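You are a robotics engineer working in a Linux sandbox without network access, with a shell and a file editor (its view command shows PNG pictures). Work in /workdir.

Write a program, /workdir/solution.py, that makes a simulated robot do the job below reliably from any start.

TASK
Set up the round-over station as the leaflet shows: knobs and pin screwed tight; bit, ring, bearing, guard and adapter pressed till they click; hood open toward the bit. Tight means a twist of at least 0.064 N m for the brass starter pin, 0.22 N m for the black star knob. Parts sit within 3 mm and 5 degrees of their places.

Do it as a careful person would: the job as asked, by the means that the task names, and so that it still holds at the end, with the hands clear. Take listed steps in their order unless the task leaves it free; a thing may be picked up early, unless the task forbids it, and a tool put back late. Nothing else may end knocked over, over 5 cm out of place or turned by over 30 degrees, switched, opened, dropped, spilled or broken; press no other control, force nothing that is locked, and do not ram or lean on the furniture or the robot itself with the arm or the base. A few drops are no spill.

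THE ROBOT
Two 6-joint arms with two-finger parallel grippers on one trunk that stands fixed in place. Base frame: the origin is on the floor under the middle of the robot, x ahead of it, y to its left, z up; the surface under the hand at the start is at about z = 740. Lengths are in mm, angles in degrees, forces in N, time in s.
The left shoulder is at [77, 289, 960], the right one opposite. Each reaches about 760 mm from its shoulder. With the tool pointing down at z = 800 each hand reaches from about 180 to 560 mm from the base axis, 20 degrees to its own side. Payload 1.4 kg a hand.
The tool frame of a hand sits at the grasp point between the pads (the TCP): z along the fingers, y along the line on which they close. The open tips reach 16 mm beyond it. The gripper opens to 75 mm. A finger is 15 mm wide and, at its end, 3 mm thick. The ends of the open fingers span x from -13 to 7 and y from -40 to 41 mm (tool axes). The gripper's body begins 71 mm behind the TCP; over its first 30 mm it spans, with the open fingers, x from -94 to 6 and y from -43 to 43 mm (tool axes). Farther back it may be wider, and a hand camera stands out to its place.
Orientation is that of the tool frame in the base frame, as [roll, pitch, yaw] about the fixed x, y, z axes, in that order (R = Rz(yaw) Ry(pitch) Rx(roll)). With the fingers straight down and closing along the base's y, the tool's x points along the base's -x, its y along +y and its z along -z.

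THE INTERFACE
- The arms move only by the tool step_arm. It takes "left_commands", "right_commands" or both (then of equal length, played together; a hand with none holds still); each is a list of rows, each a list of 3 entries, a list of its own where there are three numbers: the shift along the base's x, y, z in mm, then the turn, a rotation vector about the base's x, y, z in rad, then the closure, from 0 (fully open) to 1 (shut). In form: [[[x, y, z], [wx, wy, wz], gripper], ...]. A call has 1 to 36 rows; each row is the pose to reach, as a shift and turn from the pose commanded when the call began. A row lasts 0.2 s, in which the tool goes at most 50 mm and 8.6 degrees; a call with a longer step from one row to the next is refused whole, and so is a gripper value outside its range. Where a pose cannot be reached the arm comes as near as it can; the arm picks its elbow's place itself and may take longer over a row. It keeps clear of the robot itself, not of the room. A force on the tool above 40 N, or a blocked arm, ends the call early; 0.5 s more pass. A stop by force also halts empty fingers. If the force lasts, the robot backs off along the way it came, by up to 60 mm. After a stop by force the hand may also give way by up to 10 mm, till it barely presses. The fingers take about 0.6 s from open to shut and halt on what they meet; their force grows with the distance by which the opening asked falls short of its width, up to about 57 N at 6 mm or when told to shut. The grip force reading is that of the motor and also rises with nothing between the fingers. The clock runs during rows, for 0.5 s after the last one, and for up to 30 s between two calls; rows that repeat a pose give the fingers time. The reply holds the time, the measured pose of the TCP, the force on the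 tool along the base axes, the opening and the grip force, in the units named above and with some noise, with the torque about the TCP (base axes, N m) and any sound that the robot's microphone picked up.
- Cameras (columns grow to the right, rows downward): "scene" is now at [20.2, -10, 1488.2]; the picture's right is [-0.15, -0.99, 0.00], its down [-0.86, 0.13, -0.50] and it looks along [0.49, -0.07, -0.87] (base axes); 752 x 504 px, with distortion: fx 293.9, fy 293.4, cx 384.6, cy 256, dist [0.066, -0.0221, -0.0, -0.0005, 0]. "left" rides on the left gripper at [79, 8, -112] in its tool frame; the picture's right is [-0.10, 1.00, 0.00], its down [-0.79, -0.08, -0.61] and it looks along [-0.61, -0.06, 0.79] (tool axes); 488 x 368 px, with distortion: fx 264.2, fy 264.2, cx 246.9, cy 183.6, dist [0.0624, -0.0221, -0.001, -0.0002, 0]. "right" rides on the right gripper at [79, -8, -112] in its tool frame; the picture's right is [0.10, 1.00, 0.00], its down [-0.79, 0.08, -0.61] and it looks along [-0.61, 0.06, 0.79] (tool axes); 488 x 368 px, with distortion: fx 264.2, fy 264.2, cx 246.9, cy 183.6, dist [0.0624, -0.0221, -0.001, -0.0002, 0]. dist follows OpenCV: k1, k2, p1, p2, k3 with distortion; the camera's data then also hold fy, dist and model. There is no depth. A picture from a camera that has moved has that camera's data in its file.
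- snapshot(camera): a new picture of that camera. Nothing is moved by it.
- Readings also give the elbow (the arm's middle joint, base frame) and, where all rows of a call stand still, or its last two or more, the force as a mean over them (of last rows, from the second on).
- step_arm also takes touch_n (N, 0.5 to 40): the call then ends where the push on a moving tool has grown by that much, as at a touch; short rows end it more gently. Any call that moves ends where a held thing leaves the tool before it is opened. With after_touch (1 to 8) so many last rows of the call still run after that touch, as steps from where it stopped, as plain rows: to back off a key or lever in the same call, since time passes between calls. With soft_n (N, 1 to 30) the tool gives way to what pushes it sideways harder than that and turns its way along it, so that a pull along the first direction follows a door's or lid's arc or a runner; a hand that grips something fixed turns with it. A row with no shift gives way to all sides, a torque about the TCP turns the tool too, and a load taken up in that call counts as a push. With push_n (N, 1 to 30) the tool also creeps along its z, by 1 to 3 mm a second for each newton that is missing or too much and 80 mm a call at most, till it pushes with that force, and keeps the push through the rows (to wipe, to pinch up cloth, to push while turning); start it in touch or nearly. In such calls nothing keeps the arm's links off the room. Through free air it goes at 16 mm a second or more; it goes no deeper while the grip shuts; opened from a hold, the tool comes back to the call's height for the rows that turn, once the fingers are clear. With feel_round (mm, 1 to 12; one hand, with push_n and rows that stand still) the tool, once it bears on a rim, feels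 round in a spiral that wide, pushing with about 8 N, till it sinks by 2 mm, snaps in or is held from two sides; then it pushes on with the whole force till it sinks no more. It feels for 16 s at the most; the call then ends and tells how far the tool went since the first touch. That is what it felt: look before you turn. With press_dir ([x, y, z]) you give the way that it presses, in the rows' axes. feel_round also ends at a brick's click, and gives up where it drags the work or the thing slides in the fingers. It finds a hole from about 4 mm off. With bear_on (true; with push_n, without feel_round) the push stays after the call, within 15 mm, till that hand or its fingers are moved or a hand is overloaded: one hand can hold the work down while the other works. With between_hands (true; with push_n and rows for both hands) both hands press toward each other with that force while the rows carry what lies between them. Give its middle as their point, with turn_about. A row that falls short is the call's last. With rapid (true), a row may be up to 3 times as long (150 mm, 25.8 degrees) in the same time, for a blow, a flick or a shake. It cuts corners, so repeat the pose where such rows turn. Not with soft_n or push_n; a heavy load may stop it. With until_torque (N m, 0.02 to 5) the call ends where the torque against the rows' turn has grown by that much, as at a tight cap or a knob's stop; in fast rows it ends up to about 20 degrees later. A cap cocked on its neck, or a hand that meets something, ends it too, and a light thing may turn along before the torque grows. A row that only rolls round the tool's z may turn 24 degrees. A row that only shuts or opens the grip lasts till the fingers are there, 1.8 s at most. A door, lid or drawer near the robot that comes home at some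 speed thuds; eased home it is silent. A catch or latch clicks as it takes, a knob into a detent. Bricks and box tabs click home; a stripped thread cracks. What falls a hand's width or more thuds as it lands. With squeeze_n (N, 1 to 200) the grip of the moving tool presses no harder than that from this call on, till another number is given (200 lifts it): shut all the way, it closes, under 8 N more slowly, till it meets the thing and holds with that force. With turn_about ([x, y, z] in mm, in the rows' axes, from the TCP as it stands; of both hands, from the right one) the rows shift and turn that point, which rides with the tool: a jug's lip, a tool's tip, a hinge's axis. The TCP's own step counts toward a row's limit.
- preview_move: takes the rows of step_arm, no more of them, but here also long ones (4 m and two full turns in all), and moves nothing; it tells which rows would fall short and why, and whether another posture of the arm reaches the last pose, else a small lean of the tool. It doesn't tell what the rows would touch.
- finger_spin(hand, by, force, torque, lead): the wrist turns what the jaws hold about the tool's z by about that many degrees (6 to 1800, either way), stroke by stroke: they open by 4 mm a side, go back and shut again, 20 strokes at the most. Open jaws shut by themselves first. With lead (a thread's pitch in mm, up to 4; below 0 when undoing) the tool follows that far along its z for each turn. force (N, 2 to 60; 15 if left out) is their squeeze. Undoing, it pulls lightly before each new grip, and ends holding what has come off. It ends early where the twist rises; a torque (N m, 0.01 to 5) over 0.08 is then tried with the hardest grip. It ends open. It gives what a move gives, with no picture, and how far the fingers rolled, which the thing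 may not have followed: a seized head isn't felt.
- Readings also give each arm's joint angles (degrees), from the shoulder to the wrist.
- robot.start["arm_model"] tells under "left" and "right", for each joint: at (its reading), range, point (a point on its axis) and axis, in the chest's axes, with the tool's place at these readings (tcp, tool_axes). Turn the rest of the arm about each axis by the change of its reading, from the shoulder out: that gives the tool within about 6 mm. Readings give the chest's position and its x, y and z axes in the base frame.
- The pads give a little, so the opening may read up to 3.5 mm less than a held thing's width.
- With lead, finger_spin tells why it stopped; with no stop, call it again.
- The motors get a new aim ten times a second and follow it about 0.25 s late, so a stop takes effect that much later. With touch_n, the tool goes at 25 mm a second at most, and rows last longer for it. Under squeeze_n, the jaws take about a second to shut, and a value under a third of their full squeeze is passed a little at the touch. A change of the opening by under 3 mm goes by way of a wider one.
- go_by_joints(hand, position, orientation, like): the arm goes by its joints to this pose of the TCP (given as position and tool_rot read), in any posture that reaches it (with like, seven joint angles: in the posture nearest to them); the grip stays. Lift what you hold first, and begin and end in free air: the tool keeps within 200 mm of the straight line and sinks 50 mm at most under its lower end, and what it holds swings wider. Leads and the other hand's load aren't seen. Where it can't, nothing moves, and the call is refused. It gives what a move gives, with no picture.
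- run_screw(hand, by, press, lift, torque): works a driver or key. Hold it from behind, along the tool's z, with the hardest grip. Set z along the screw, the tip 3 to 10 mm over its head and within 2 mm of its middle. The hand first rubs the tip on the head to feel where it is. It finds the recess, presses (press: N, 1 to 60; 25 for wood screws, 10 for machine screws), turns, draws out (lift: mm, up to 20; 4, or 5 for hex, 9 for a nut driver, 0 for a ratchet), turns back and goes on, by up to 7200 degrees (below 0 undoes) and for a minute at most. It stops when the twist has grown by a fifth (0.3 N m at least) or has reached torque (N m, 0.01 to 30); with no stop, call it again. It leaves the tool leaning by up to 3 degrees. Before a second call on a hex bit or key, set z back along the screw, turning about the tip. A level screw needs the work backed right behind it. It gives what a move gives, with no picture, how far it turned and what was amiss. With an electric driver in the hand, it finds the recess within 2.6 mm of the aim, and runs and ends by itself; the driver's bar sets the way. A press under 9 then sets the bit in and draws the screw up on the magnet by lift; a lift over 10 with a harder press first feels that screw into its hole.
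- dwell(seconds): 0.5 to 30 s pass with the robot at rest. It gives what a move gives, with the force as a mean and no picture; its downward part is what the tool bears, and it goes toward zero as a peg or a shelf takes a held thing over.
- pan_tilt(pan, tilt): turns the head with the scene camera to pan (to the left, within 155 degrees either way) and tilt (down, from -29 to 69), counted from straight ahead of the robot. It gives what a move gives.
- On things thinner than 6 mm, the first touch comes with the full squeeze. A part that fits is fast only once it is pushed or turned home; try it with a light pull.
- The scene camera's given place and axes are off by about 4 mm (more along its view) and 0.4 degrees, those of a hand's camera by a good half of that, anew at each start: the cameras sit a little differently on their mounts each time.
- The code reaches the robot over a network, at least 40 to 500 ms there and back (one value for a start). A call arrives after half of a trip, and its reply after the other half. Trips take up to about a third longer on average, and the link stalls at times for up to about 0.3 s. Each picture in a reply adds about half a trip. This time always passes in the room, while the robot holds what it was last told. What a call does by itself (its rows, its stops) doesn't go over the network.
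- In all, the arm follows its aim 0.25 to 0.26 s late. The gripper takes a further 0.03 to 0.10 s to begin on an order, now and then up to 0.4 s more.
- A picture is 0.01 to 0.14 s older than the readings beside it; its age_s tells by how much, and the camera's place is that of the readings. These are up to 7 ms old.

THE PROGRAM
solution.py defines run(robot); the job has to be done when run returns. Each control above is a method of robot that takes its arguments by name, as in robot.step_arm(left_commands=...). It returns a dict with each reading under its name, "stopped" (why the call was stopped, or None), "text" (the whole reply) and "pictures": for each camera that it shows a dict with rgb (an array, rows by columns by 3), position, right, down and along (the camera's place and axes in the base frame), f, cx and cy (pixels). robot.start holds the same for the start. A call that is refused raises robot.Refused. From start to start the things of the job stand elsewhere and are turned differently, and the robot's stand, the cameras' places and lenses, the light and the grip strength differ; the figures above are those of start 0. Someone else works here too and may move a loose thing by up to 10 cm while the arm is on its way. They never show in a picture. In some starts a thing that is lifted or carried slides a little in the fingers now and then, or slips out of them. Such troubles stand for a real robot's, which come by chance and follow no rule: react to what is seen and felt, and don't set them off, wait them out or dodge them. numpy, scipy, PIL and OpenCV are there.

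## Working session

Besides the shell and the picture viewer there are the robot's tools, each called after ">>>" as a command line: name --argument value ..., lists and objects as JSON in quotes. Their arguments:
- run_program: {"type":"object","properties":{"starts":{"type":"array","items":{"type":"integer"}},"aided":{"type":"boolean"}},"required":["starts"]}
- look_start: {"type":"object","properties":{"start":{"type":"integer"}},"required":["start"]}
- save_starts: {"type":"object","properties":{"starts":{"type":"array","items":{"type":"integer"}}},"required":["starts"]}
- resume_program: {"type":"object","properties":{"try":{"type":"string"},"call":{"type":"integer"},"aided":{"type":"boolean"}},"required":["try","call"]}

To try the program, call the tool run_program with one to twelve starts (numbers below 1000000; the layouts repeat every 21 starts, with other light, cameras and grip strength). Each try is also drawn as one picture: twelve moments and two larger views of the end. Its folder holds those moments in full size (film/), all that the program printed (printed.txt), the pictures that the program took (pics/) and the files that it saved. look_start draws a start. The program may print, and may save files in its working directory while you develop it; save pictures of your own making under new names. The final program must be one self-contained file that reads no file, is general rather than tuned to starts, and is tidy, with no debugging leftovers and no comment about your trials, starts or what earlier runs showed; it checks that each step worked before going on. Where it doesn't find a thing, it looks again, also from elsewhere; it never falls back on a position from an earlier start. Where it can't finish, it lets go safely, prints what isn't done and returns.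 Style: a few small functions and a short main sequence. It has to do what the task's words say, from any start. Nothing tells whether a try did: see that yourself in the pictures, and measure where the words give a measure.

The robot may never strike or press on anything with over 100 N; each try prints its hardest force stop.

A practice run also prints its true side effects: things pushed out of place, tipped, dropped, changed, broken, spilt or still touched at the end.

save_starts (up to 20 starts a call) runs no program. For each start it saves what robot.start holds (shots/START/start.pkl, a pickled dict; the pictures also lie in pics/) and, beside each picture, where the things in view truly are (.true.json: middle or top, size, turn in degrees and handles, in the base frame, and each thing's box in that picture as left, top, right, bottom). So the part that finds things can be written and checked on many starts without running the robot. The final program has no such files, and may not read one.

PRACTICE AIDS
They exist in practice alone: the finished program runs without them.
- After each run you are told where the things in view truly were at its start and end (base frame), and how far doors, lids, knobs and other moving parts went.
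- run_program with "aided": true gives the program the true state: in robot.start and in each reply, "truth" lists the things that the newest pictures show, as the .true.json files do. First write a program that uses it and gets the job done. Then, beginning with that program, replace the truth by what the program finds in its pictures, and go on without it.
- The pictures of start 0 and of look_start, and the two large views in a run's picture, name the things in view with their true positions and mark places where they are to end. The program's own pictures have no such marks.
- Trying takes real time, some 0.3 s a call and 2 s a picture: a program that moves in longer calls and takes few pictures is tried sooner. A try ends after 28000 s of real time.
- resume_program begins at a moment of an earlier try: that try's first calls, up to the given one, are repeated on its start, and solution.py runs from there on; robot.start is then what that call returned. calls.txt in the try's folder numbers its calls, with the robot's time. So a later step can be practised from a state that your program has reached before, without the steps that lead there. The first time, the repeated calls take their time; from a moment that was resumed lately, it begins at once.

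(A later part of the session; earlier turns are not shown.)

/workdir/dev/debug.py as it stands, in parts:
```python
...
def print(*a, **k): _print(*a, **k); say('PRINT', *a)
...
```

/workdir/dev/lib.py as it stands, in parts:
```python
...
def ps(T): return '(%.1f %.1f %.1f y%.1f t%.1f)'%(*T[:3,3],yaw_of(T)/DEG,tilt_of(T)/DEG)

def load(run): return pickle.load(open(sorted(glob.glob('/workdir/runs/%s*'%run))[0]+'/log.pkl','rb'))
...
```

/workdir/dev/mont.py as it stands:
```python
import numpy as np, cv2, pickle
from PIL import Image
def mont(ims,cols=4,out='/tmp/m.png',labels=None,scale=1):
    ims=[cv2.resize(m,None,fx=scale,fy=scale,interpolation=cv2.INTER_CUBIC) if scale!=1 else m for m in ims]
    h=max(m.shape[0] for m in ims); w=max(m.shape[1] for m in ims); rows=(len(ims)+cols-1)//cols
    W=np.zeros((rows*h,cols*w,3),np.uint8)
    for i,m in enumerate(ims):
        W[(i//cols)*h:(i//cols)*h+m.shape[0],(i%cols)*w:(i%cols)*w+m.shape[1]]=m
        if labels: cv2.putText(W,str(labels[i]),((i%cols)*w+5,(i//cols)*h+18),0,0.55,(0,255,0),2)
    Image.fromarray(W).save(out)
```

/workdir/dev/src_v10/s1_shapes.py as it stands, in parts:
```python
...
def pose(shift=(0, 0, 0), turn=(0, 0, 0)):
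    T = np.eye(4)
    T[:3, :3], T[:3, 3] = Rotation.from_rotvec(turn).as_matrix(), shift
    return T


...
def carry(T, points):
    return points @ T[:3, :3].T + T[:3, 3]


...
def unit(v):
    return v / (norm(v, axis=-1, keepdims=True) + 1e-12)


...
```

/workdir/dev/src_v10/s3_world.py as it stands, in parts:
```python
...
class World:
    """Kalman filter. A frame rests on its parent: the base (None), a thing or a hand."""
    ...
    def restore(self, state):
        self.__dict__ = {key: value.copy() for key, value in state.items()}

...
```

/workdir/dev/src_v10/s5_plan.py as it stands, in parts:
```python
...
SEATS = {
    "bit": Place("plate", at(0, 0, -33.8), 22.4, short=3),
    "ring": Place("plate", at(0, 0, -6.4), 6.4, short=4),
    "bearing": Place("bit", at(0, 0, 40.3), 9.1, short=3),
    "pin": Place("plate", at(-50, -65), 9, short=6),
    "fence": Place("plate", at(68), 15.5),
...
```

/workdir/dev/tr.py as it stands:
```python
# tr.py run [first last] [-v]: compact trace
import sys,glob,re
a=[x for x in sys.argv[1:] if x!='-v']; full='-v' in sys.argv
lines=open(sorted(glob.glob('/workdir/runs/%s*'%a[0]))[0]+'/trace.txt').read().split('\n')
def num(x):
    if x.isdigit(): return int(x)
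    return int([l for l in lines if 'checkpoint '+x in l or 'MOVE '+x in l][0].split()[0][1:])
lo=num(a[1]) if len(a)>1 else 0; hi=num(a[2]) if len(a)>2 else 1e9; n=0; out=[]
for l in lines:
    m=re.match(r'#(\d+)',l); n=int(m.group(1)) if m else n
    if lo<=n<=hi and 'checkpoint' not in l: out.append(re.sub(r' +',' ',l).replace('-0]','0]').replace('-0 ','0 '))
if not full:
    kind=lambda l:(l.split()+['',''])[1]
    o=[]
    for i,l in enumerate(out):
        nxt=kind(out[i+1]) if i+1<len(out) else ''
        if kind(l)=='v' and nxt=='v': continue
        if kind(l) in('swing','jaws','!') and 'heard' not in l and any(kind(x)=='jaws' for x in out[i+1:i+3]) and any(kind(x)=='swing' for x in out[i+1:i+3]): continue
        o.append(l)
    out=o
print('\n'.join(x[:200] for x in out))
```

```bash
cd /workdir/dev; python3 tr.py 037_start509 0 ring | grep -v " v \[" | cut -c1-170 | head -150
```

```text
#4 search plate True (434.7 -26.4 779.8 y0.3 t0.0) 109/0.97/0.50/433,-26,y0,t0
#4 search leaflet True (679.3 -100.4 740.0 y1.1 t0.0) 63/0.94/0.44/679,-100,y1,t0 60/0.93/0.44/684,-89,y0,t0 59/0.92/0.45/696,-87,y0,t0
#4 search other leaflet True (720.4 516.4 740.0 y-0.8 t0.0) 91/0.96/0.60/720,516,y0,t0 88/0.95/0.60/729,525,y0,t0 87/0.96/0.60/713,524,y0,t0
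#4 search holder True (436.7 222.7 740.0 y8.8 t0.0) 142/0.89/0.57/436,222,y8,t0 15/0.56/0.40/423,223,y-4,t0 -1/0.49/0.28/407,235,y-29,t0
#4 search fence True (385.0 -356.0 740.0 y88.6 t0.0) <394 -364 769 y89 t0> 82/0.95/0.37/382,-353,y88,t0 34/0.69/0.36/375,-363,y89,t0 -18/0.37/0.35/278,-405,y114,t0
#4 search adapter True (577.0 -221.0 740.0 y-0.0 t0.0) <586 -214 762 y-30 t0> 14/1.00/0.45/576,-220,y0,t0
#4 search hood True (335.0 -223.0 740.0 y155.9 t0.0) <343 -217 767 y-24 t0> 28/0.83/0.69/334,-223,y155,t0 25/0.78/0.70/333,-223,y-113,t0 24/0.77/0.70/334,-223,y65,t0
#4 MOVE bit left (335.0 257.8 788.6 y-87.2 t15.0) > plate True (432.1 -34.1 790.6 y-36.1 t15.0)
#6 look plate 0.87 holder 0.82 bit 0.68 (339.1 254.9 744.1 y8.7 t0.1) <341 259 769 y9 t0>
#9 look plate 0.66 holder 0.78 bit 0.65 (339.7 255.3 744.2 y8.7 t0.1) <341 259 769 y9 t0>
#12 jaws 30.4 [-1 0 2]
#14 look plate 0.92 bit 0.76 (340.6 255.5 782.6 y9.1 t0.5) <342 259 807 y9 t0>
#14 insert
#15 ! stopped stopped in row 10 (left hand): the held thing left the tool; the comma
#15 PRINT Trouble: the bit slipped out of the fingers.
#15 withdraw
#16 jaws 47.4 [1 0 0]
#17 locate
#19 look plate 0.88 holder 0.84
#19 search bit False (356.3 241.3 -1000.0 y0.0 t0.0) <420 250 776 y-140 t130> 3/0.66/0.17/398,390,y-68,t166 2/0.63/0.18/391,386,y-103,t105 2/0.64/0.16/392,384,y-68,t117
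#21 look plate 0.86 holder 0.76
#21 search bit False (356.3 241.3 -1000.0 y0.0 t0.0) <420 250 776 y-140 t130> 0/0.41/0.00/349,256,y17,t0 0/0.49/0.00/353,284,y103,t0 0/0.41/0.00/348,255,y-162,t0
#23 look plate 0.93 holder 0.81
#23 search bit True (433.5 243.4 798.8 y81.1 t133.3) <420 250 776 y-140 t130> 17/0.93/0.35/433,243,y81,t133 13/0.86/0.31/428,236,y76,t130 12/0.82/0.33/438,247,y119,t131
#25 look plate 0.83 holder 0.79
#25 search bit True (433.6 247.4 798.8 y82.2 t133.8) <420 250 776 y-140 t130> 6/0.73/0.25/433,247,y82,t133 2/0.67/0.14/408,240,y101,t158 2/0.66/0.12/414,239,y14,t139
#25 MOVE bit left (398.0 243.8 781.2 y5.7 t28.8) > table False (271.2 193.1 770.9 y100.0 t36.1)
#27 look plate 0.91 bit 0.79 (437.3 248.6 798.6 y83.4 t134.8) <423 251 776 y-146 t120>
#30 look plate 0.66 bit 0.57 (442.4 254.8 799.3 y82.0 t134.9) <411 230 776 y-83 t130>
#30 PRINT Trouble: the fingers met something beside the bit.
#30 withdraw
#31 jaws 54.7 [4 2 6]
#32 locate
#34 look plate 0.83 holder 0.69
#34 search bit True (420.8 210.3 792.1 y64.2 t128.4) <411 230 776 y-83 t130> 5/0.79/0.22/420,210,y64,t128 4/0.63/0.31/411,224,y33,t121 3/0.71/0.22/416,220,y48,t130
#36 look plate 0.85 holder 0.75
#36 search bit True (419.0 208.0 792.0 y62.3 t128.6) <411 230 776 y-83 t130> 11/0.71/0.35/422,209,y52,t127 9/0.71/0.27/415,210,y62,t136 8/0.70/0.28/428,209,y51,t93
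#36 MOVE bit left (397.3 240.1 776.8 y-56.0 t33.6) > table False (268.5 208.5 771.7 y-80.0 t26.1)
#38 look plate 0.78 bit 0.80 (421.3 210.3 791.9 y61.5 t128.7) <411 230 776 y-83 t130>
#42 look plate 0.72 bit 0.60 (421.3 213.1 791.6 y61.6 t128.6) <411 230 776 y-83 t130>
#45 jaws 29.0 [0 0 2]
#47 look plate 0.68 bit 0.98 (422.3 212.8 828.3 y60.6 t127.6) <412 230 812 y-82 t130>
#47 insert
#49 look plate nan bit 0.84 (272.6 174.9 776.1 y-7.5 t69.6) <272 196 780 y-68 t73>
#51 look plate nan bit 0.90 (273.7 175.4 755.5 y-7.1 t69.3) <272 197 759 y-67 t72>
#54 look plate nan bit 0.86 (273.4 177.8 750.9 y-7.8 t68.4) <272 198 755 y-67 t71>
#57 look plate nan bit 0.90 (276.5 175.5 754.9 y-7.2 t69.3) <274 197 759 y-68 t72>
#61 look plate nan bit 0.90 (274.2 176.9 750.5 y-7.8 t68.5) <273 198 755 y-68 t72>
#66 look plate nan bit 0.89 (273.4 176.6 754.6 y-7.1 t69.0) <272 198 759 y-67 t72>
#69 look plate nan bit 0.91 (273.6 177.4 750.6 y-7.5 t68.6) <272 198 755 y-67 t72>
#72 look plate nan bit 0.89 (274.0 176.4 754.7 y-7.2 t69.1) <272 198 759 y-68 t72>
#76 look plate nan bit 0.90 (273.8 177.4 750.5 y-8.3 t68.2) <272 198 755 y-68 t71>
#79 look plate nan bit 0.86 (275.9 175.7 756.3 y-6.9 t69.6) <273 197 760 y-68 t73>
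#84 look plate nan bit 0.88 (273.3 177.9 750.2 y-7.9 t68.0) <271 199 755 y-67 t71>
#89 look plate nan bit 0.90 (273.4 176.1 754.6 y-6.8 t69.3) <272 198 759 y-68 t73>
#94 look plate nan bit 0.91 (273.3 177.9 750.5 y-7.8 t68.4) <272 199 755 y-68 t72>
#97 look plate nan bit 0.90 (276.3 174.8 755.1 y-6.5 t70.0) <274 196 759 y-69 t73>
#101 look plate nan bit 0.85 (274.1 176.6 750.7 y-8.2 t68.3) <273 197 755 y-68 t72>
#105 look plate nan bit 0.86 (274.3 175.4 756.0 y-6.9 t69.5) <273 198 760 y-68 t73>
#109 look plate nan bit 0.90 (273.8 177.4 750.8 y-8.0 t68.5) <272 199 755 y-68 t72>
#112 look plate nan bit 0.87 (275.1 175.1 755.8 y-6.5 t70.0) <273 196 759 y-69 t74>
#116 look plate nan bit 0.86 (273.4 176.6 751.0 y-8.2 t68.4) <272 198 755 y-69 t72>
#120 look plate nan bit 0.91 (274.2 174.0 755.8 y-6.4 t70.0) <272 196 759 y-69 t74>
#124 look plate nan bit 0.80 (273.2 177.4 751.1 y-8.0 t68.3) <271 198 755 y-68 t72>
#127 look plate nan bit 0.89 (274.8 175.1 756.8 y-6.3 t70.1) <272 196 760 y-69 t74>
#131 look plate nan bit 0.84 (273.6 176.4 751.1 y-8.2 t68.4) <272 197 755 y-69 t73>
#135 look plate nan bit 0.83 (274.6 175.4 755.6 y-6.4 t70.0) <272 197 759 y-69 t74>
#139 look plate nan bit 0.84 (273.2 177.5 751.2 y-7.9 t68.4) <271 199 755 y-69 t73>
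#141 PRINT Trouble: the bit does not go in.
#141 withdraw
#141 put_down
#160 ! stopped stopped in row 3 (left hand): the force on the tool changed by as much
#161 jaws 48.2 [0 0 1]
#162 locate
#166 look plate 0.94 holder 0.85
#166 search bit True (258.4 -176.9 774.0 y0.4 t130.3) <270 -158 758 y-125 t130> 18/0.85/0.39/258,-176,y0,t130 12/0.74/0.41/256,-178,y-71,t125 11/0.75/0.39/259,-179,y-46,t
#168 look plate 0.85 holder nan
#168 search bit True (258.2 -177.4 772.9 y50.5 t133.7) <270 -158 758 y-125 t130> 24/0.92/0.44/258,-177,y50,t133 16/0.76/0.43/256,-175,y1,t124 15/0.75/0.45/255,-180,y77,t1
#168 MOVE bit right (266.1 -164.1 773.7 y59.4 t23.7) > table False (273.2 -17.9 760.2 y100.0 t41.1)
#170 look plate 0.97 bit 0.76 (257.6 -177.6 772.9 y51.4 t133.5) <270 -158 758 y-125 t130>
#172 look plate 0.97 bit 0.86 (257.6 -177.6 772.9 y51.9 t133.4) <270 -158 758 y-125 t130>
#176 jaws 11.6 [1 1 5]
#178 look plate 1.00 bit 0.75 (266.4 -168.3 790.5 y52.1 t126.8) <278 -150 788 y-126 t127>
#178 PRINT Trouble: the bit slid in the fingers.
#178 withdraw
#178 put_down
#202 ! stopped stopped in row 4 (right hand): the force on the tool changed by as muc
#203 jaws 29.6 [0 0 1]
#204 locate
#206 look plate 0.92 holder 0.66
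#206 search bit True (258.4 -171.1 774.0 y-6.0 t131.0) <272 -153 758 y-127 t130> 20/0.90/0.44/262,-172,y49,t129 19/0.90/0.41/261,-173,y41,t131 16/0.81/0.39/258,-171,y-6,t
#208 look plate 0.83 holder nan
#208 search bit True (258.1 -172.7 776.9 y48.6 t134.3) <272 -153 758 y-127 t130> 20/0.83/0.46/257,-171,y52,t133 10/0.67/0.47/256,-174,y75,t116 10/0.78/0.40/267,-168,y50,t
#208 MOVE bit right (270.9 -145.3 762.9 y60.7 t40.1) > table False (269.9 -174.3 768.2 y100.0 t31.1)
#210 look plate 0.94 bit 0.77 (256.7 -171.7 774.2 y47.4 t133.9) <272 -153 758 y-127 t130>
#212 look plate 0.98 bit 0.71 (256.6 -171.8 774.1 y47.7 t133.9) <272 -153 758 y-127 t130>
#214 PRINT Trouble: the fingers met something beside the bit.
#214 withdraw
#215 jaws 46.3 [1 0 10]
#216 locate
#218 look plate 0.94 holder 0.73
#218 search bit True (254.3 -168.6 771.9 y52.5 t131.8) <275 -154 758 y-138 t130> 24/0.92/0.48/254,-168,y52,t131 15/0.79/0.42/255,-154,y30,t142 15/0.77/0.44/255,-169,y-5,t
#220 look plate 0.82 holder nan
#220 search bit True (254.3 -168.5 771.9 y54.7 t132.6) <275 -154 758 y-138 t130> 31/0.93/0.53/253,-168,y55,t131 13/0.75/0.41/254,-168,y-31,t131 13/0.70/0.46/253,-168,y-25
#220 MOVE bit left (277.4 -152.1 761.1 y35.4 t22.6) > table False (269.7 1.8 766.5 y-80.0 t41.1)
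#224 look plate nan bit 0.80 (253.8 -167.9 772.0 y54.3 t132.3) <275 -154 758 y-138 t130>
#228 look plate nan bit 0.75 (253.8 -167.9 772.1 y54.4 t132.3) <275 -154 758 y-138 t130>
#229 PRINT Trouble: the fingers met something beside the bit.
#229 withdraw
#230 jaws 46.9 [0 0 0]
#231 locate
#235 look plate 0.92 holder 0.69
#235 search bit True (254.8 -168.9 771.3 y31.6 t131.4) <275 -154 758 y-138 t130> 24/0.93/0.47/254,-168,y31,t131 13/0.74/0.43/254,-168,y-19,t129 13/0.75/0.48/258,-165,y44,
#237 look plate 0.84 holder nan
#237 search bit True (253.7 -169.4 773.6 y39.2 t132.1) <275 -154 758 y-138 t130> 23/0.85/0.53/253,-167,y37,t132 9/0.66/0.45/261,-177,y45,t121 8/0.63/0.49/251,-167,y90,t12
#237 MOVE bit left (276.6 -152.7 763.0 y36.1 t22.1) > table False (269.7 -148.2 766.5 y-80.0 t41.1)
#241 look plate nan bit 0.73 (253.6 -169.0 773.1 y38.9 t131.9) <275 -154 758 y-138 t130>
#243 look plate nan bit 0.75 (254.4 -168.1 774.8 y48.7 t132.7) <275 -154 758 y-138 t130>
#244 PRINT Trouble: the fingers met something beside the bit.
#244 withdraw
#245 jaws 47.1 [0 0 0]
#246 locate
#250 look plate 0.94 holder 0.66
#250 search bit True (253.0 -167.7 774.8 y50.5 t133.2) <273 -153 758 y-137 t130> 27/0.97/0.48/252,-167,y64,t133 20/0.87/0.44/252,-167,y6,t131 16/0.77/0.43/253,-168,y-26,t
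#252 look plate 0.83 holder nan
#252 search bit True (252.7 -168.3 772.9 y37.5 t132.3) <273 -153 758 y-137 t130> 27/0.88/0.54/252,-168,y37,t132 14/0.67/0.55/248,-167,y55,t113 10/0.71/0.47/261,-166,y65,t
#252 MOVE bit right (274.5 -148.2 761.4 y41.5 t29.2) > table False (270.1 -150.6 767.4 y100.0 t36.1)
#254 look plate 1.00 bit 0.77 (252.7 -168.4 773.1 y37.7 t132.2) <273 -153 758 y-137 t130>
#256 look plate nan bit 0.67 (252.7 -168.4 773.1 y38.0 t132.2) <273 -153 758 y-137 t130>
#257 PRINT Trouble: the fingers met something beside the bit.
#257 withdraw
#258 jaws 46.6 [-2 3 11]
#259 locate
#261 look plate 0.94 holder 0.71
#261 search bit True (253.1 -168.8 772.0 y12.2 t130.0) <273 -153 758 y-137 t130> 25/0.95/0.46/253,-168,y12,t130 15/0.79/0.43/253,-169,y-16,t129 15/0.76/0.43/252,-168,y-33
#263 look plate 0.86 holder nan
#263 search bit True (252.2 -168.8 771.6 y36.5 t130.2) <273 -153 758 y-137 t130> 28/0.89/0.52/252,-168,y36,t130 20/0.74/0.54/249,-169,y65,t117 8/0.67/0.45/261,-166,y67,t1
#263 MOVE bit left (275.0 -151.3 762.0 y37.5 t20.2) > table False (269.7 1.8 766.5 y-80.0 t41.1)
#267 look plate nan bit 0.83 (252.1 -168.4 771.3 y36.1 t130.1) <273 -153 758 y-137 t130>
#269 look plate nan bit 0.55 (252.2 -168.6 771.4 y36.6 t130.2) <273 -153 758 y-137 t130>
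#271 PRINT Trouble: the fingers met something beside the bit.
#271 withdraw
#272 jaws 54.8 [-1 0 2]
#273 locate
#277 look plate 0.94 holder 0.72
#277 search bit True (252.7 -168.3 773.0 y52.1 t132.0) <273 -153 758 y-137 t130> 24/0.93/0.46/252,-168,y52,t132 18/0.85/0.43/252,-168,y-6,t130 16/0.82/0.41/253,-168,y-24,
#279 look plate 0.84 holder nan
#279 search bit True (252.5 -168.4 773.0 y54.3 t133.1) <273 -153 758 y-137 t130> 26/0.86/0.53/252,-168,y54,t132 12/0.72/0.52/259,-168,y35,t148 12/0.70/0.46/252,-169,y-18,
#279 MOVE bit left (280.5 -147.3 756.3 y-142.9 t23.1) > table False (267.2 -134.0 759.2 y-80.0 t20.3)
#283 look plate 0.86 bit 0.79 (251.9 -168.4 773.9 y54.7 t133.0) <273 -153 758 y-137 t130>
```

```bash
cd /workdir/dev; cat > /tmp/k.py <<'EOF'
from lib import *
L=load('037_start509')
for l in L[:48]:
    r=l['reply']
    t=[(t['centre'],t['tilt']) for t in (r.get('truth') or []) if 'knob' in t['name'] or 'round-over bit' in t['name']]
    print(l['n'],l['call'],r['time'],r['left_position'],r['left_opening'],r.get('heard'),t)
print(np.array([x[0] for x in L[14]['kw']['left_commands']]))
print(L[14]['reply']['stopped'])
EOF
PYTHONPATH=. python3 /tmp/k.py | sed -n '13,36p;49,80p' | cut -c1-220
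```

```text
Traceback (most recent call last):
  File "/tmp/k.py", line 1, in <module>
    from lib import *
  File "/workdir/dev/lib.py", line 4, in <module>
    for f in sorted(glob.glob(os.environ.get('SRC','/workdir/src')+'/s[0-9]*.py')): exec(compile(open(f).read(),f,'exec'))
                                                                                    ~~~~^^^^^^^^^^^^^^^^^^^^^^^^^^^^^^^^^^
  File "/workdir/src/s1_shapes.py", line 12, in <module>
    import cv2
ModuleNotFoundError: No module named 'cv2'
```

```bash
cd /workdir/dev; echo $PYTHONPATH; cp /tmp/k.py k.py; python3 k.py | sed -n '13,36p;49,80p' | cut -c1-220
```

```text
  File "/workdir/dev/k.py", line 6, in <module>
    print(l['n'],l['call'],r['time'],r['left_position'],r['left_opening'],r.get('heard'),t)
                           ~^^^^^^^^
KeyError: 'time'
```

```bash
cd /workdir/dev; sed -i "s/r\['time'\],r\['left_position'\],r\['left_opening'\]/r.get('time'),r.get('left_position'),r.get('left_opening')/" k.py; python3 k.py | sed -n '12,36p;49,80p' | cut -c1-220
```

```text
12 step_arm 41.6 [341.0, 262.3, 785.4] 30.4 None [([340.0, 259.0, 769.0], 0), ([395.0, 260.0, 786.0], 0), ([408.0, 181.0, 786.0], 0)]
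13 step_arm 44.5 [342.8, 262.3, 823.8] 30.4 None [([342.0, 259.0, 807.0], 0), ([395.0, 260.0, 786.0], 0), ([408.0, 181.0, 786.0], 0)]
14 snapshot None None None None [([342.0, 259.0, 807.0], 0), ([395.0, 260.0, 786.0], 0), ([408.0, 181.0, 786.0], 0)]
15 step_arm 47.6 [358.9, 247.8, 885.6] 0.1 None [([420.0, 250.0, 776.0], 130), ([395.0, 259.0, 786.0], 1), ([408.0, 181.0, 786.0], 0)]
16 step_arm 49.2 [357.3, 247.9, 885.5] 47.4 None [([420.0, 250.0, 776.0], 130), ([395.0, 260.0, 786.0], 0), ([408.0, 181.0, 786.0], 0)]
17 step_arm 51.7 [359.0, 248.0, 923.7] 47.4 None [([420.0, 250.0, 776.0], 130), ([395.0, 260.0, 786.0], 0), ([408.0, 181.0, 786.0], 0)]
18 step_arm 58.8 [332.3, 242.8, 909.4] 74.7 None [([420.0, 250.0, 776.0], 130), ([395.0, 260.0, 786.0], 0), ([408.0, 181.0, 786.0], 0)]
19 snapshot None None None None [([420.0, 250.0, 776.0], 130), ([395.0, 260.0, 786.0], 0), ([408.0, 181.0, 786.0], 0)]
20 step_arm 67.4 [344.2, 263.6, 909.4] 74.7 None [([420.0, 250.0, 776.0], 130), ([395.0, 260.0, 786.0], 0), ([408.0, 181.0, 786.0], 0)]
21 snapshot None None None None [([420.0, 250.0, 776.0], 130), ([395.0, 260.0, 786.0], 0), ([408.0, 181.0, 786.0], 0)]
22 step_arm 77.4 [380.2, 148.0, 896.0] 74.7 None [([420.0, 250.0, 776.0], 130), ([395.0, 260.0, 786.0], 0), ([408.0, 181.0, 786.0], 0)]
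23 snapshot None None None None [([420.0, 250.0, 776.0], 130), ([395.0, 260.0, 786.0], 0), ([408.0, 181.0, 786.0], 0)]
24 step_arm 86.0 [400.6, 246.3, 860.3] 74.7 None [([420.0, 250.0, 776.0], 130), ([395.0, 260.0, 786.0], 0), ([408.0, 181.0, 786.0], 0)]
25 snapshot None None None None [([420.0, 250.0, 776.0], 130), ([395.0, 260.0, 786.0], 0), ([408.0, 181.0, 786.0], 0)]
26 step_arm 96.4 [399.4, 251.0, 828.0] 47.6 None [([423.0, 251.0, 776.0], 120), ([401.0, 262.0, 787.0], 14), ([408.0, 181.0, 786.0], 0)]
27 snapshot None None None None [([423.0, 251.0, 776.0], 120), ([401.0, 262.0, 787.0], 14), ([408.0, 181.0, 786.0], 0)]
28 step_arm 99.0 [403.9, 249.8, 827.7] 47.6 None [([424.0, 251.0, 776.0], 118), ([402.0, 262.0, 787.0], 16), ([408.0, 181.0, 786.0], 0)]
29 step_arm 100.8 [432.2, 247.5, 811.2] 47.6 None [([411.0, 230.0, 776.0], 130), ([411.0, 265.0, 785.0], 39), ([408.0, 181.0, 786.0], 0)]
30 snapshot None None None None [([411.0, 230.0, 776.0], 130), ([411.0, 265.0, 785.0], 39), ([408.0, 181.0, 786.0], 0)]
31 step_arm 102.8 [432.1, 247.7, 810.6] 54.7 None [([411.0, 230.0, 776.0], 130), ([411.0, 268.0, 785.0], 40), ([408.0, 181.0, 786.0], 0)]
32 step_arm 105.3 [404.0, 247.8, 836.4] 54.6 None [([411.0, 230.0, 776.0], 130), ([401.0, 268.0, 787.0], 23), ([408.0, 181.0, 786.0], 0)]
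33 step_arm 110.3 [405.9, 271.2, 908.4] 74.9 None [([411.0, 230.0, 776.0], 130), ([401.0, 268.0, 787.0], 23), ([408.0, 181.0, 786.0], 0)]
34 snapshot None None None None [([411.0, 230.0, 776.0], 130), ([401.0, 268.0, 787.0], 23), ([408.0, 181.0, 786.0], 0)]
35 step_arm 118.5 [393.0, 232.3, 861.2] 74.9 None [([411.0, 230.0, 776.0], 130), ([401.0, 268.0, 787.0], 23), ([408.0, 181.0, 786.0], 0)]
36 snapshot None None None None [([411.0, 230.0, 776.0], 130), ([401.0, 268.0, 787.0], 23), ([408.0, 181.0, 786.0], 0)]
[[   0.     0.     6.1]
 [   0.     0.    19.3]
 [   0.     0.    36.7]
 [   0.     0.    49.9]
 [   0.     0.    56. ]
 [   4.3   -3.1   57.3]
 [   8.9   -6.7   58.7]
 [  14.2  -11.1   60.3]
 [  20.5  -16.7   62. ]
 [  27.8  -23.8   64. ]
 [  36.1  -32.8   66.1]
 [  45.2  -43.9   68.1]
 [  54.8  -57.2   70. ]
 [  64.4  -72.8   71.6]
 [  73.6  -90.3   72.7]
 [  81.8 -109.5   73.1]
 [  88.7 -129.8   73. ]
 [  94.1 -150.6   72.2]
 [  98.  -171.    71. ]
 [ 100.5 -190.7   69.3]
 [ 101.8 -208.9   67.5]
 [ 102.1 -225.3   65.5]
 [ 101.8 -239.7   63.7]
 [ 101.  -252.    61.9]
 [ 100.1 -262.2   60.4]
 [  99.1 -270.6   59. ]
 [  98.1 -277.5   57.9]
 [  97.2 -283.3   56.9]
 [  96.3 -288.7   56. ]
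 [  96.3 -288.7   51.1]
 [  96.3 -288.7   40.5]
 [  96.3 -288.7   26.3]
```

```bash
cd /workdir/dev; python3 tr.py 037_start509 47 62 -v | cut -c1-120; for s in 505 512; do python3 tr.py 037_start$s adapter | grep -B3 -A16 deaf | head -52 | cut -c1-150; done; python3 tr.py 037_start512 guard | tail -24 | cut -c1-170
```

```text
#47 look plate 0.68 bit 0.98 (422.3 212.8 828.3 y60.6 t127.6) <412 230 812 y-82 t130>
#47 insert
#49 look plate nan bit 0.84 (272.6 174.9 776.1 y-7.5 t69.6) <272 196 780 y-68 t73>
#50 v [-0.6 -0.8 9.9|-0.4 0.5 -0.5] [0 0 0]
#51 look plate nan bit 0.90 (273.7 175.4 755.5 y-7.1 t69.3) <272 197 759 y-67 t72>
#52 v [-0.9 0.9 5.3|0.2 0.4 0.1] [-1 -1 5]
#53 v [-0.9 2.1 5.0|0.7 0.1 -0.3] [0 -2 6]
#54 look plate nan bit 0.86 (273.4 177.8 750.9 y-7.8 t68.4) <272 198 755 y-67 t71>
#57 look plate nan bit 0.90 (276.5 175.5 754.9 y-7.2 t69.3) <274 197 759 y-68 t72>
#58 v [2.3 -0.5 5.8|-0.1 -0.3 -0.1] [-1 1 0]
#59 v [0.5 0.9 5.0|0.1 -0.0 -0.1] [1 -1 4]
#60 v [-0.1 1.4 4.5|0.5 0.0 -0.4] [1 -2 8]
#61 look plate nan bit 0.90 (274.2 176.9 750.5 y-7.8 t68.5) <273 198 755 y-68 t72>
#637 press
#638 push 8 (495.7 -134.9 864.9 y23.2 t15.8) [-1 -1 8] <0.00 0.01 0.04>
#639 ! heard snap
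#639 (deaf)
#639 push 12 (495.7 -135.5 859.9 y23.1 t15.8) [-1 -1 11] <-0.03 0.16 0.00>
#640 push 15 (495.6 -135.1 860.0 y23.2 t15.9) [-2 -1 15] <-0.03 0.15 0.01>
#645 press
#646 push 8 (495.9 -135.3 860.7 y23.1 t15.8) [-1 0 7] <-0.02 0.13 0.00>
#647 push 12 (495.7 -135.4 860.2 y23.1 t15.8) [-1 -1 11] <-0.01 0.13 0.01>
#648 push 15 (495.7 -135.4 859.7 y23.1 t15.9) [-1 -1 15] <-0.02 0.17 0.04>
#648 let_go
#649 jaws 43.6 [0 0 1]
#649 leave
#651 look plate 0.87 adapter 0.80 (500.9 -132.8 815.6 y22.9 t1.0) <497 -129 839 y-4 t1>
#651 PRINT The adapter sits fully home, though its click was not heard.
#651 MOVE right featherboard right (511.4 112.4 814.2 y-3.8 t50.1) > fence True (454.1 -224.8 858.0 y-0.6 t50.1)
#653 look plate 0.75 holder 0.74 right featherboard 0.81 (519.4 111.8 786.0 y-3.8 t0.1) <515 198 786 y-4 t0> <510 116 786 y-4 t0>
#654 v [-0.8 -0.7 22.4|-0.1 0.2 0.1] [0 0 0]
#655 look plate 0.90 holder 0.80 right featherboard 0.84 (519.3 111.7 786.0 y-3.8 t0.1) <515 198 786 y-4 t0> <510 116 786 y-4 t0>
#656 v [-1.0 -0.9 0.8|-0.2 0.2 0.1] [-1 -1 1]
--
#768 look plate 0.81 guard 0.87 (460.7 -130.9 833.0 y-0.1 t1.1) <436 -130 832 y0 t0>
#768 press
#769 ! heard snap
#769 (deaf)
#769 push 8 (454.5 -130.7 849.3 y0.3 t35.1) [-3 -1 8] <0.06 0.17 -0.08>
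#770 push 12 (454.7 -130.9 849.2 y0.3 t35.1) [-5 -1 12] <0.04 0.16 -0.26>
#771 push 15 (454.7 -131.0 848.9 y0.2 t35.1) [-7 -2 15] <0.38 0.36 -0.08>
#775 ! heard pop
#776 press
#777 ! heard snap
#777 push 8 (454.9 -131.1 850.2 y0.3 t35.1) [-4 -1 6] <0.19 -0.28 -0.09>
#777 let_go
#778 jaws 61.3 [0 0 1]
#778 leave
#780 look plate 0.82 guard 0.91 (460.0 -131.0 830.4 y-0.2 t2.0) <437 -129 829 y0 t0>
#782 look plate 0.83 right featherboard 0.85 (460.4 -222.7 830.0 y0.2 t0.1) <455 -37 830 y0 t0> <454 -222 830 y0 t0>
#782 displaced right featherboard False
#784 look plate 0.82 left featherboard 0.86 (460.7 -38.9 830.1 y0.1 t0.1) <455 -37 830 y0 t0> <454 -222 830 y0 t0>
#784 displaced left featherboard False
#784 locate
#543 press
#544 push 8 (496.9 -29.4 864.4 y36.9 t21.0) [0 0 8] <-0.04 0.06 0.02>
#545 ! heard snap
#545 (deaf)
#545 push 12 (496.8 -29.4 859.3 y36.9 t21.1) [-1 -1 11] <-0.15 0.10 0.02>
#546 push 15 (496.9 -29.4 859.0 y36.8 t21.1) [-3 -2 15] <-0.17 0.08 0.04>
#551 press
#552 push 8 (496.7 -28.8 859.9 y36.9 t21.0) [-2 -1 7] <-0.12 0.10 -0.02>
#553 push 12 (496.5 -29.0 859.2 y36.9 t21.1) [-1 -1 12] <-0.14 0.15 0.07>
#554 push 15 (496.8 -29.3 859.0 y36.8 t21.1) [-2 -1 14] <-0.17 0.05 0.06>
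#554 let_go
#555 jaws 43.8 [-1 0 1]
#555 leave
#557 look plate 0.84 adapter 0.84 (501.8 -25.4 815.8 y-59.1 t0.5) <497 -30 839 y-61 t0>
#557 PRINT The adapter sits fully home, though its click was not heard.
#557 MOVE right featherboard left (502.2 181.1 815.3 y-87.1 t40.0) > fence True (465.3 -110.9 859.3 y-88.9 t40.0)
#561 look plate 0.87 holder 0.72 right featherboard 0.82 (502.1 173.9 785.8 y2.8 t0.1) <495 251 786 y2 t0> <497 169 786 y2 t0>
#562 v [-0.0 0.6 22.6|0.3 0.2 0.6] [0 0 1]
#563 look plate 0.86 holder 0.69 right featherboard 0.63 (502.1 173.9 785.8 y2.8 t0.1) <495 251 786 y2 t0> <497 169 786 y2 t0>
#565 v [-0.0 -0.4 -0.3|-0.1 -0.1 -0.3] [-1 0 0]
--
#649 look plate 0.82 guard 0.84 (463.7 -25.3 832.8 y1.3 t0.0) <437 -30 832 y0 t2>
#649 press
#650 ! heard snap
#650 (deaf)
#650 push 8 (456.6 -25.4 850.1 y1.0 t21.7) [-1 0 7] <0.04 0.32 0.08>
#651 push 12 (456.7 -25.5 849.2 y0.9 t21.8) [-1 0 12] <0.20 0.35 0.09>
#652 push 15 (457.1 -24.9 849.2 y0.9 t21.8) [-1 1 15] <0.02 0.33 0.06>
#659 ! heard pop
#659 press
#660 ! heard snap
#660 push 8 (456.7 -25.7 850.5 y0.9 t21.8) [2 -1 6] <0.07 0.28 0.06>
#660 let_go
#661 jaws 60.9 [-1 1 0]
#661 leave
#663 look plate 0.87 guard 0.92 (463.2 -25.1 829.9 y1.3 t0.3) <437 -30 829 y0 t0>
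#667 look plate 0.86 right featherboard 0.92 (464.9 -117.3 829.9 y1.2 t0.1) <455 62 830 y1 t0> <455 -123 830 y0 t0>
#667 displaced right featherboard False
#670 look plate 0.87 left featherboard 0.90 (460.8 66.7 830.0 y1.7 t0.0) <455 62 830 y1 t0> <455 -123 830 y0 t0>
#670 displaced left featherboard False
#670 locate
#661 leave
#663 look plate 0.87 guard 0.92 (463.2 -25.1 829.9 y1.3 t0.3) <437 -30 829 y0 t0>
#667 look plate 0.86 right featherboard 0.92 (464.9 -117.3 829.9 y1.2 t0.1) <455 62 830 y1 t0> <455 -123 830 y0 t0>
#667 displaced right featherboard False
#670 look plate 0.87 left featherboard 0.90 (460.8 66.7 830.0 y1.7 t0.0) <455 62 830 y1 t0> <455 -123 830 y0 t0>
#670 displaced left featherboard False
#670 locate
#673 look plate 0.86 holder nan
#673 search right featherboard True (464.9 -117.4 829.9 y1.2 t0.0) <455 62 830 y1 t0> <455 -123 830 y0 t0> 127/0.98/0.70/464,-117,y1,t0 17/0.89/0.80/489,-115,y-117,t89 10
#675 look plate 0.85 holder 0.94
#675 search right featherboard True (465.0 -117.4 829.9 y1.6 t0.0) <455 62 830 y1 t0> <455 -123 830 y0 t0> 133/0.97/0.63/462,-119,y0,t1 64/0.75/0.61/454,-124,y-5,t11 62/0
#675 MOVE right featherboard right (465.1 -121.3 859.8 y91.6 t10.0) > fence True (465.0 -121.0 859.7 y91.3 t10.0)
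#677 look plate 0.87 right featherboard 0.91 (465.2 -117.4 829.8 y1.8 t0.0) <455 62 830 y1 t0> <455 -123 830 y0 t0>
#678 v [-1.4 -2.0 22.4|-0.6 0.1 -0.7] [0 0 0]
#679 look plate 0.88 right featherboard 0.85 (465.2 -117.5 829.8 y1.8 t0.0) <455 62 830 y1 t0> <455 -123 830 y0 t0>
#681 v [0.1 -0.1 0.3|-0.1 0.2 0.2] [0 0 0]
#682 jaws 17.1 [-1 -1 3]
#682 let_go
#683 jaws 26.9 [-1 0 1]
#683 leave
#685 look plate 0.86 right featherboard 0.77 (465.1 -117.2 830.5 y1.8 t1.4) <455 62 830 y1 t0> <455 -122 830 y0 t0>
#685 PRINT The station is set up.
#686 END cpu 59
```

```bash
cd /workdir/dev; cat > k.py <<'EOF'
from lib import *
for run in ['037_start%d'%s for s in (504,505,506,507,508,509,510,512,513,514,515,516)]:
    L=load(run); lines=open(glob.glob('/workdir/runs/'+run+'*')[0]+'/trace.txt').read().split('\n')
    for i,l in enumerate(lines):
        if l.endswith(' leave') and ' ring ' in lines[i+1] and 'look' in lines[i+1]:
            n=int(lines[i+1].split()[0][1:]); w=World(); w.restore(L[n-1]['world'])
            off=inv(w.pose('plate')@SEATS['ring'].rest)@w.pose('ring'); print(run,n,ps(off)); break
EOF
python3 k.py
```

```text
037_start504 109 (-0.1 -0.2 1.2 y-47.9 t2.5)
037_start505 114 (-0.0 -0.2 0.1 y-36.0 t0.4)
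037_start506 147 (-1.5 0.5 2.2 y-24.0 t1.3)
037_start507 118 (-1.4 0.1 1.9 y-36.0 t1.8)
037_start508 108 (-1.6 1.0 2.6 y-24.0 t0.9)
037_start509 470 (-1.1 0.1 1.7 y-24.0 t1.7)
037_start510 149 (-1.7 1.4 2.7 y-24.0 t0.7)
037_start512 112 (-0.1 -0.2 0.1 y-24.0 t0.6)
037_start513 125 (-0.6 0.5 2.2 y-36.0 t1.6)
037_start514 153 (-1.6 0.4 2.3 y-24.0 t1.3)
037_start515 117 (-0.9 0.8 1.4 y-35.9 t0.8)
037_start516 116 (-1.0 0.2 1.9 y-36.0 t1.8)
```

```bash
cd /workdir/dev; cat > k.py <<'EOF'
from lib import *
for d in sorted(glob.glob('/workdir/runs/03[0-7]_*')+glob.glob('/workdir/runs/02[5679]_*')):
    if not os.path.exists(d+'/trace.txt') or 'ring does not sit' not in open(d+'/printed.txt').read(): continue
    if not os.path.exists(d+'/log.pkl'): continue
    run=d.split('/')[-1]; L=load(run); lines=open(d+'/trace.txt').read().split('\n')
    for i,l in enumerate(lines):
        if l.endswith(' leave') and ' ring ' in lines[i+1] and 'look' in lines[i+1]:
            n=int(lines[i+1].split()[0][1:]); w=World(); w.restore(L[n-1]['world'])
            end=w.pose('plate')@SEATS['ring'].rest; off=inv(end)@w.pose('ring')
            eye=carry(inv(end),w.pose(L[n-1]['kw']['camera']+' camera')[:3,3])
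            print(run,n,ps(off),'%.2f'%norm(np.cross(unit(eye),off[:3,3])),lines[i+1].split('<')[1]); break
EOF
python3 k.py
```

```text
027_start202 81 (-1.1 0.3 1.9 y-24.2 t1.9) 0.72 440 -30 776 y-25 t0> 
027_start203 93 (-0.9 0.4 2.1 y-35.7 t1.5) 0.73 440 -30 778 y-36 t0> 
029_start203 87 (-1.3 0.6 2.4 y-36.0 t1.0) 0.74 440 -30 776 y-36 t0> 
031_start320 89 (-1.0 0.6 1.4 y-24.0 t0.6) 0.17 440 -30 776 y-24 t0> 
033_start444 76 (-1.0 -0.3 1.3 y-36.0 t1.7) 0.98 440 -30 776 y-34 t0> 
037_start504 109 (-0.1 -0.2 1.2 y-47.9 t2.5) 0.92 440 -30 776 y-48 t0> 
037_start506 147 (-1.5 0.5 2.2 y-24.0 t1.3) 0.95 490 -80 776 y-23 t0> 
037_start507 118 (-1.4 0.1 1.9 y-36.0 t1.8) 0.87 440 -30 776 y-35 t0> 
037_start508 108 (-1.6 1.0 2.6 y-24.0 t0.9) 0.59 440 -30 776 y-24 t0> 
037_start509 470 (-1.1 0.1 1.7 y-24.0 t1.7) 0.85 440 -30 776 y-24 t0> 
037_start510 149 (-1.7 1.4 2.7 y-24.0 t0.7) 0.69 490 -80 776 y-24 t0> 
037_start513 125 (-0.6 0.5 2.2 y-36.0 t1.6) 0.89 440 -30 776 y-36 t0> 
037_start514 153 (-1.6 0.4 2.3 y-24.0 t1.3) 0.84 440 -30 776 y-24 t0> 
037_start515 117 (-0.9 0.8 1.4 y-35.9 t0.8) 0.10 440 -30 776 y-36 t0> 
037_start516 116 (-1.0 0.2 1.9 y-36.0 t1.8) 0.83 490 20 776 y-37 t0> 
```

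```bash
cd /workdir/dev; for r in 033_start444 031_start320; do echo == $r; python3 tr.py $r ring bearing | tail -22 | cut -c1-130; grep -n "ring does not" ../runs/$r/printed.txt | head -3; done
```

```text
== 033_start444
#43 v [-0.0 0.7 23.5|0.2 -0.1 0.1] [0 0 1]
#44 look plate 0.95 holder 0.79 ring 0.71 (546.9 284.4 765.9 y-20.1 t0.1) <546 283 769 y-20 t0> <405 241 767 y-20 t0>
#46 v [-0.7 0.1 -0.6|0.1 -0.1 -0.2] [0 0 1]
#47 jaws 54.7 [-2 0 2]
#49 look plate 0.85 ring 0.90 (548.5 285.8 801.6 y-20.3 t0.3) <548 283 804 y-20 t1> <405 241 767 y-20 t0>
#49 insert
#51 look plate 0.79 ring 0.82 (435.3 -16.7 816.5 y-36.9 t0.2) <438 -23 820 y-37 t0> <405 241 767 y-20 t0>
#53 v [-2.6 1.7 16.6|0.2 0.5 0.1] [0 0 0]
#54 look plate 0.77 ring 0.70 (435.2 -21.1 790.0 y-36.2 t0.5) <438 -27 794 y-36 t1> <405 241 767 y-20 t0>
#58 v [-0.2 1.2 5.8|-0.1 0.3 0.3] [0 1 7]
#59 look plate 0.75 ring 0.56 (436.9 -22.7 779.5 y-36.1 t0.3) <439 -29 783 y-36 t0> <405 241 767 y-20 t0>
#59 let_go
#61 jaws 64.6 [0 1 4]
#63 jaws 42.6 [1 -1 -1]
#64 look plate 0.72 ring 0.75 (436.4 -23.3 774.6 y-36.0 t1.6) <440 -30 778 y-34 t0> <405 241 767 y-20 t0>
#73 v [0.3 -1.2 4.8|-0.3 -0.4 -0.0] [0 0 0]
#73 press
#74 ! heard snap
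#74 push 8 (433.0 -21.5 794.9 y-36.2 t20.6) [-1 1 8] <0.02 0.00 0.01>
#74 leave
#76 look plate 0.78 ring 0.76 (435.9 -23.3 774.8 y-36.2 t1.7) <440 -30 776 y-34 t0> <405 241 767 y-20 t0>
#76 MOVE bearing left (400.5 242.3 781.5 y-8.1 t9.9) > bit True (434.0 -23.9 804.7 y11.3 t10.0)
1:Trouble: the bearing does not sit fast in its place.
2:Trouble: the bearing does not sit fast in its place.
3:Trouble: the bearing does not sit fast in its place.
== 031_start320
#44 jaws 53.7 [0 0 4]
#46 look plate 0.90 ring 0.95 (461.1 262.8 801.5 y8.0 t0.7) <460 270 805 y9 t0> <356 165 767 y9 t0>
#46 insert
#48 look plate 0.86 ring 0.91 (437.2 -42.4 817.1 y-24.8 t1.2) <441 -35 821 y-24 t1> <356 165 767 y9 t0>
#50 v [-3.9 1.5 15.8|0.4 0.8 0.3] [0 0 1]
#51 look plate 0.89 ring 0.81 (431.9 -36.1 789.1 y-24.6 t0.9) <435 -29 793 y-24 t1> <356 165 767 y9 t0>
#56 v [2.6 -1.5 5.6|-0.4 -0.5 0.1] [-2 1 7]
#57 look plate 0.76 ring 0.79 (438.1 -39.5 779.4 y-24.9 t0.6) <441 -32 783 y-24 t0> <356 165 767 y9 t0>
#60 look plate 0.86 ring 0.82 (434.7 -37.0 785.2 y-25.0 t0.4) <438 -29 789 y-24 t1> <356 165 767 y9 t0>
#70 v [0.2 -0.5 2.7|-0.2 -0.2 0.1] [0 1 6]
#71 look plate 0.76 ring 0.75 (436.4 -38.0 776.8 y-24.9 t0.2) <440 -30 781 y-24 t0> <356 165 767 y9 t0>
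#71 let_go
#73 jaws 64.0 [-2 2 1]
#75 jaws 42.8 [1 -1 -1]
#76 look plate 0.74 ring 0.75 (435.6 -37.4 774.9 y-24.9 t1.6) <440 -30 778 y-24 t0> <356 165 767 y9 t0>
#86 v [-1.3 -0.4 3.9|-0.4 -0.1 0.3] [2 -1 0]
#86 press
#87 ! heard snap
#87 push 8 (431.3 -35.6 795.9 y-36.6 t20.6) [-1 1 8] <0.07 -0.01 -0.02>
#87 leave
#89 look plate 0.87 ring 0.86 (435.0 -37.0 774.9 y-24.9 t0.6) <440 -30 776 y-24 t0> <356 165 767 y9 t0>
#89 MOVE bearing left (351.8 159.2 781.5 y19.7 t15.0) > bit True (433.0 -35.3 805.0 y-36.8 t14.8)
1:Trouble: the bearing does not sit fast in its place.
```

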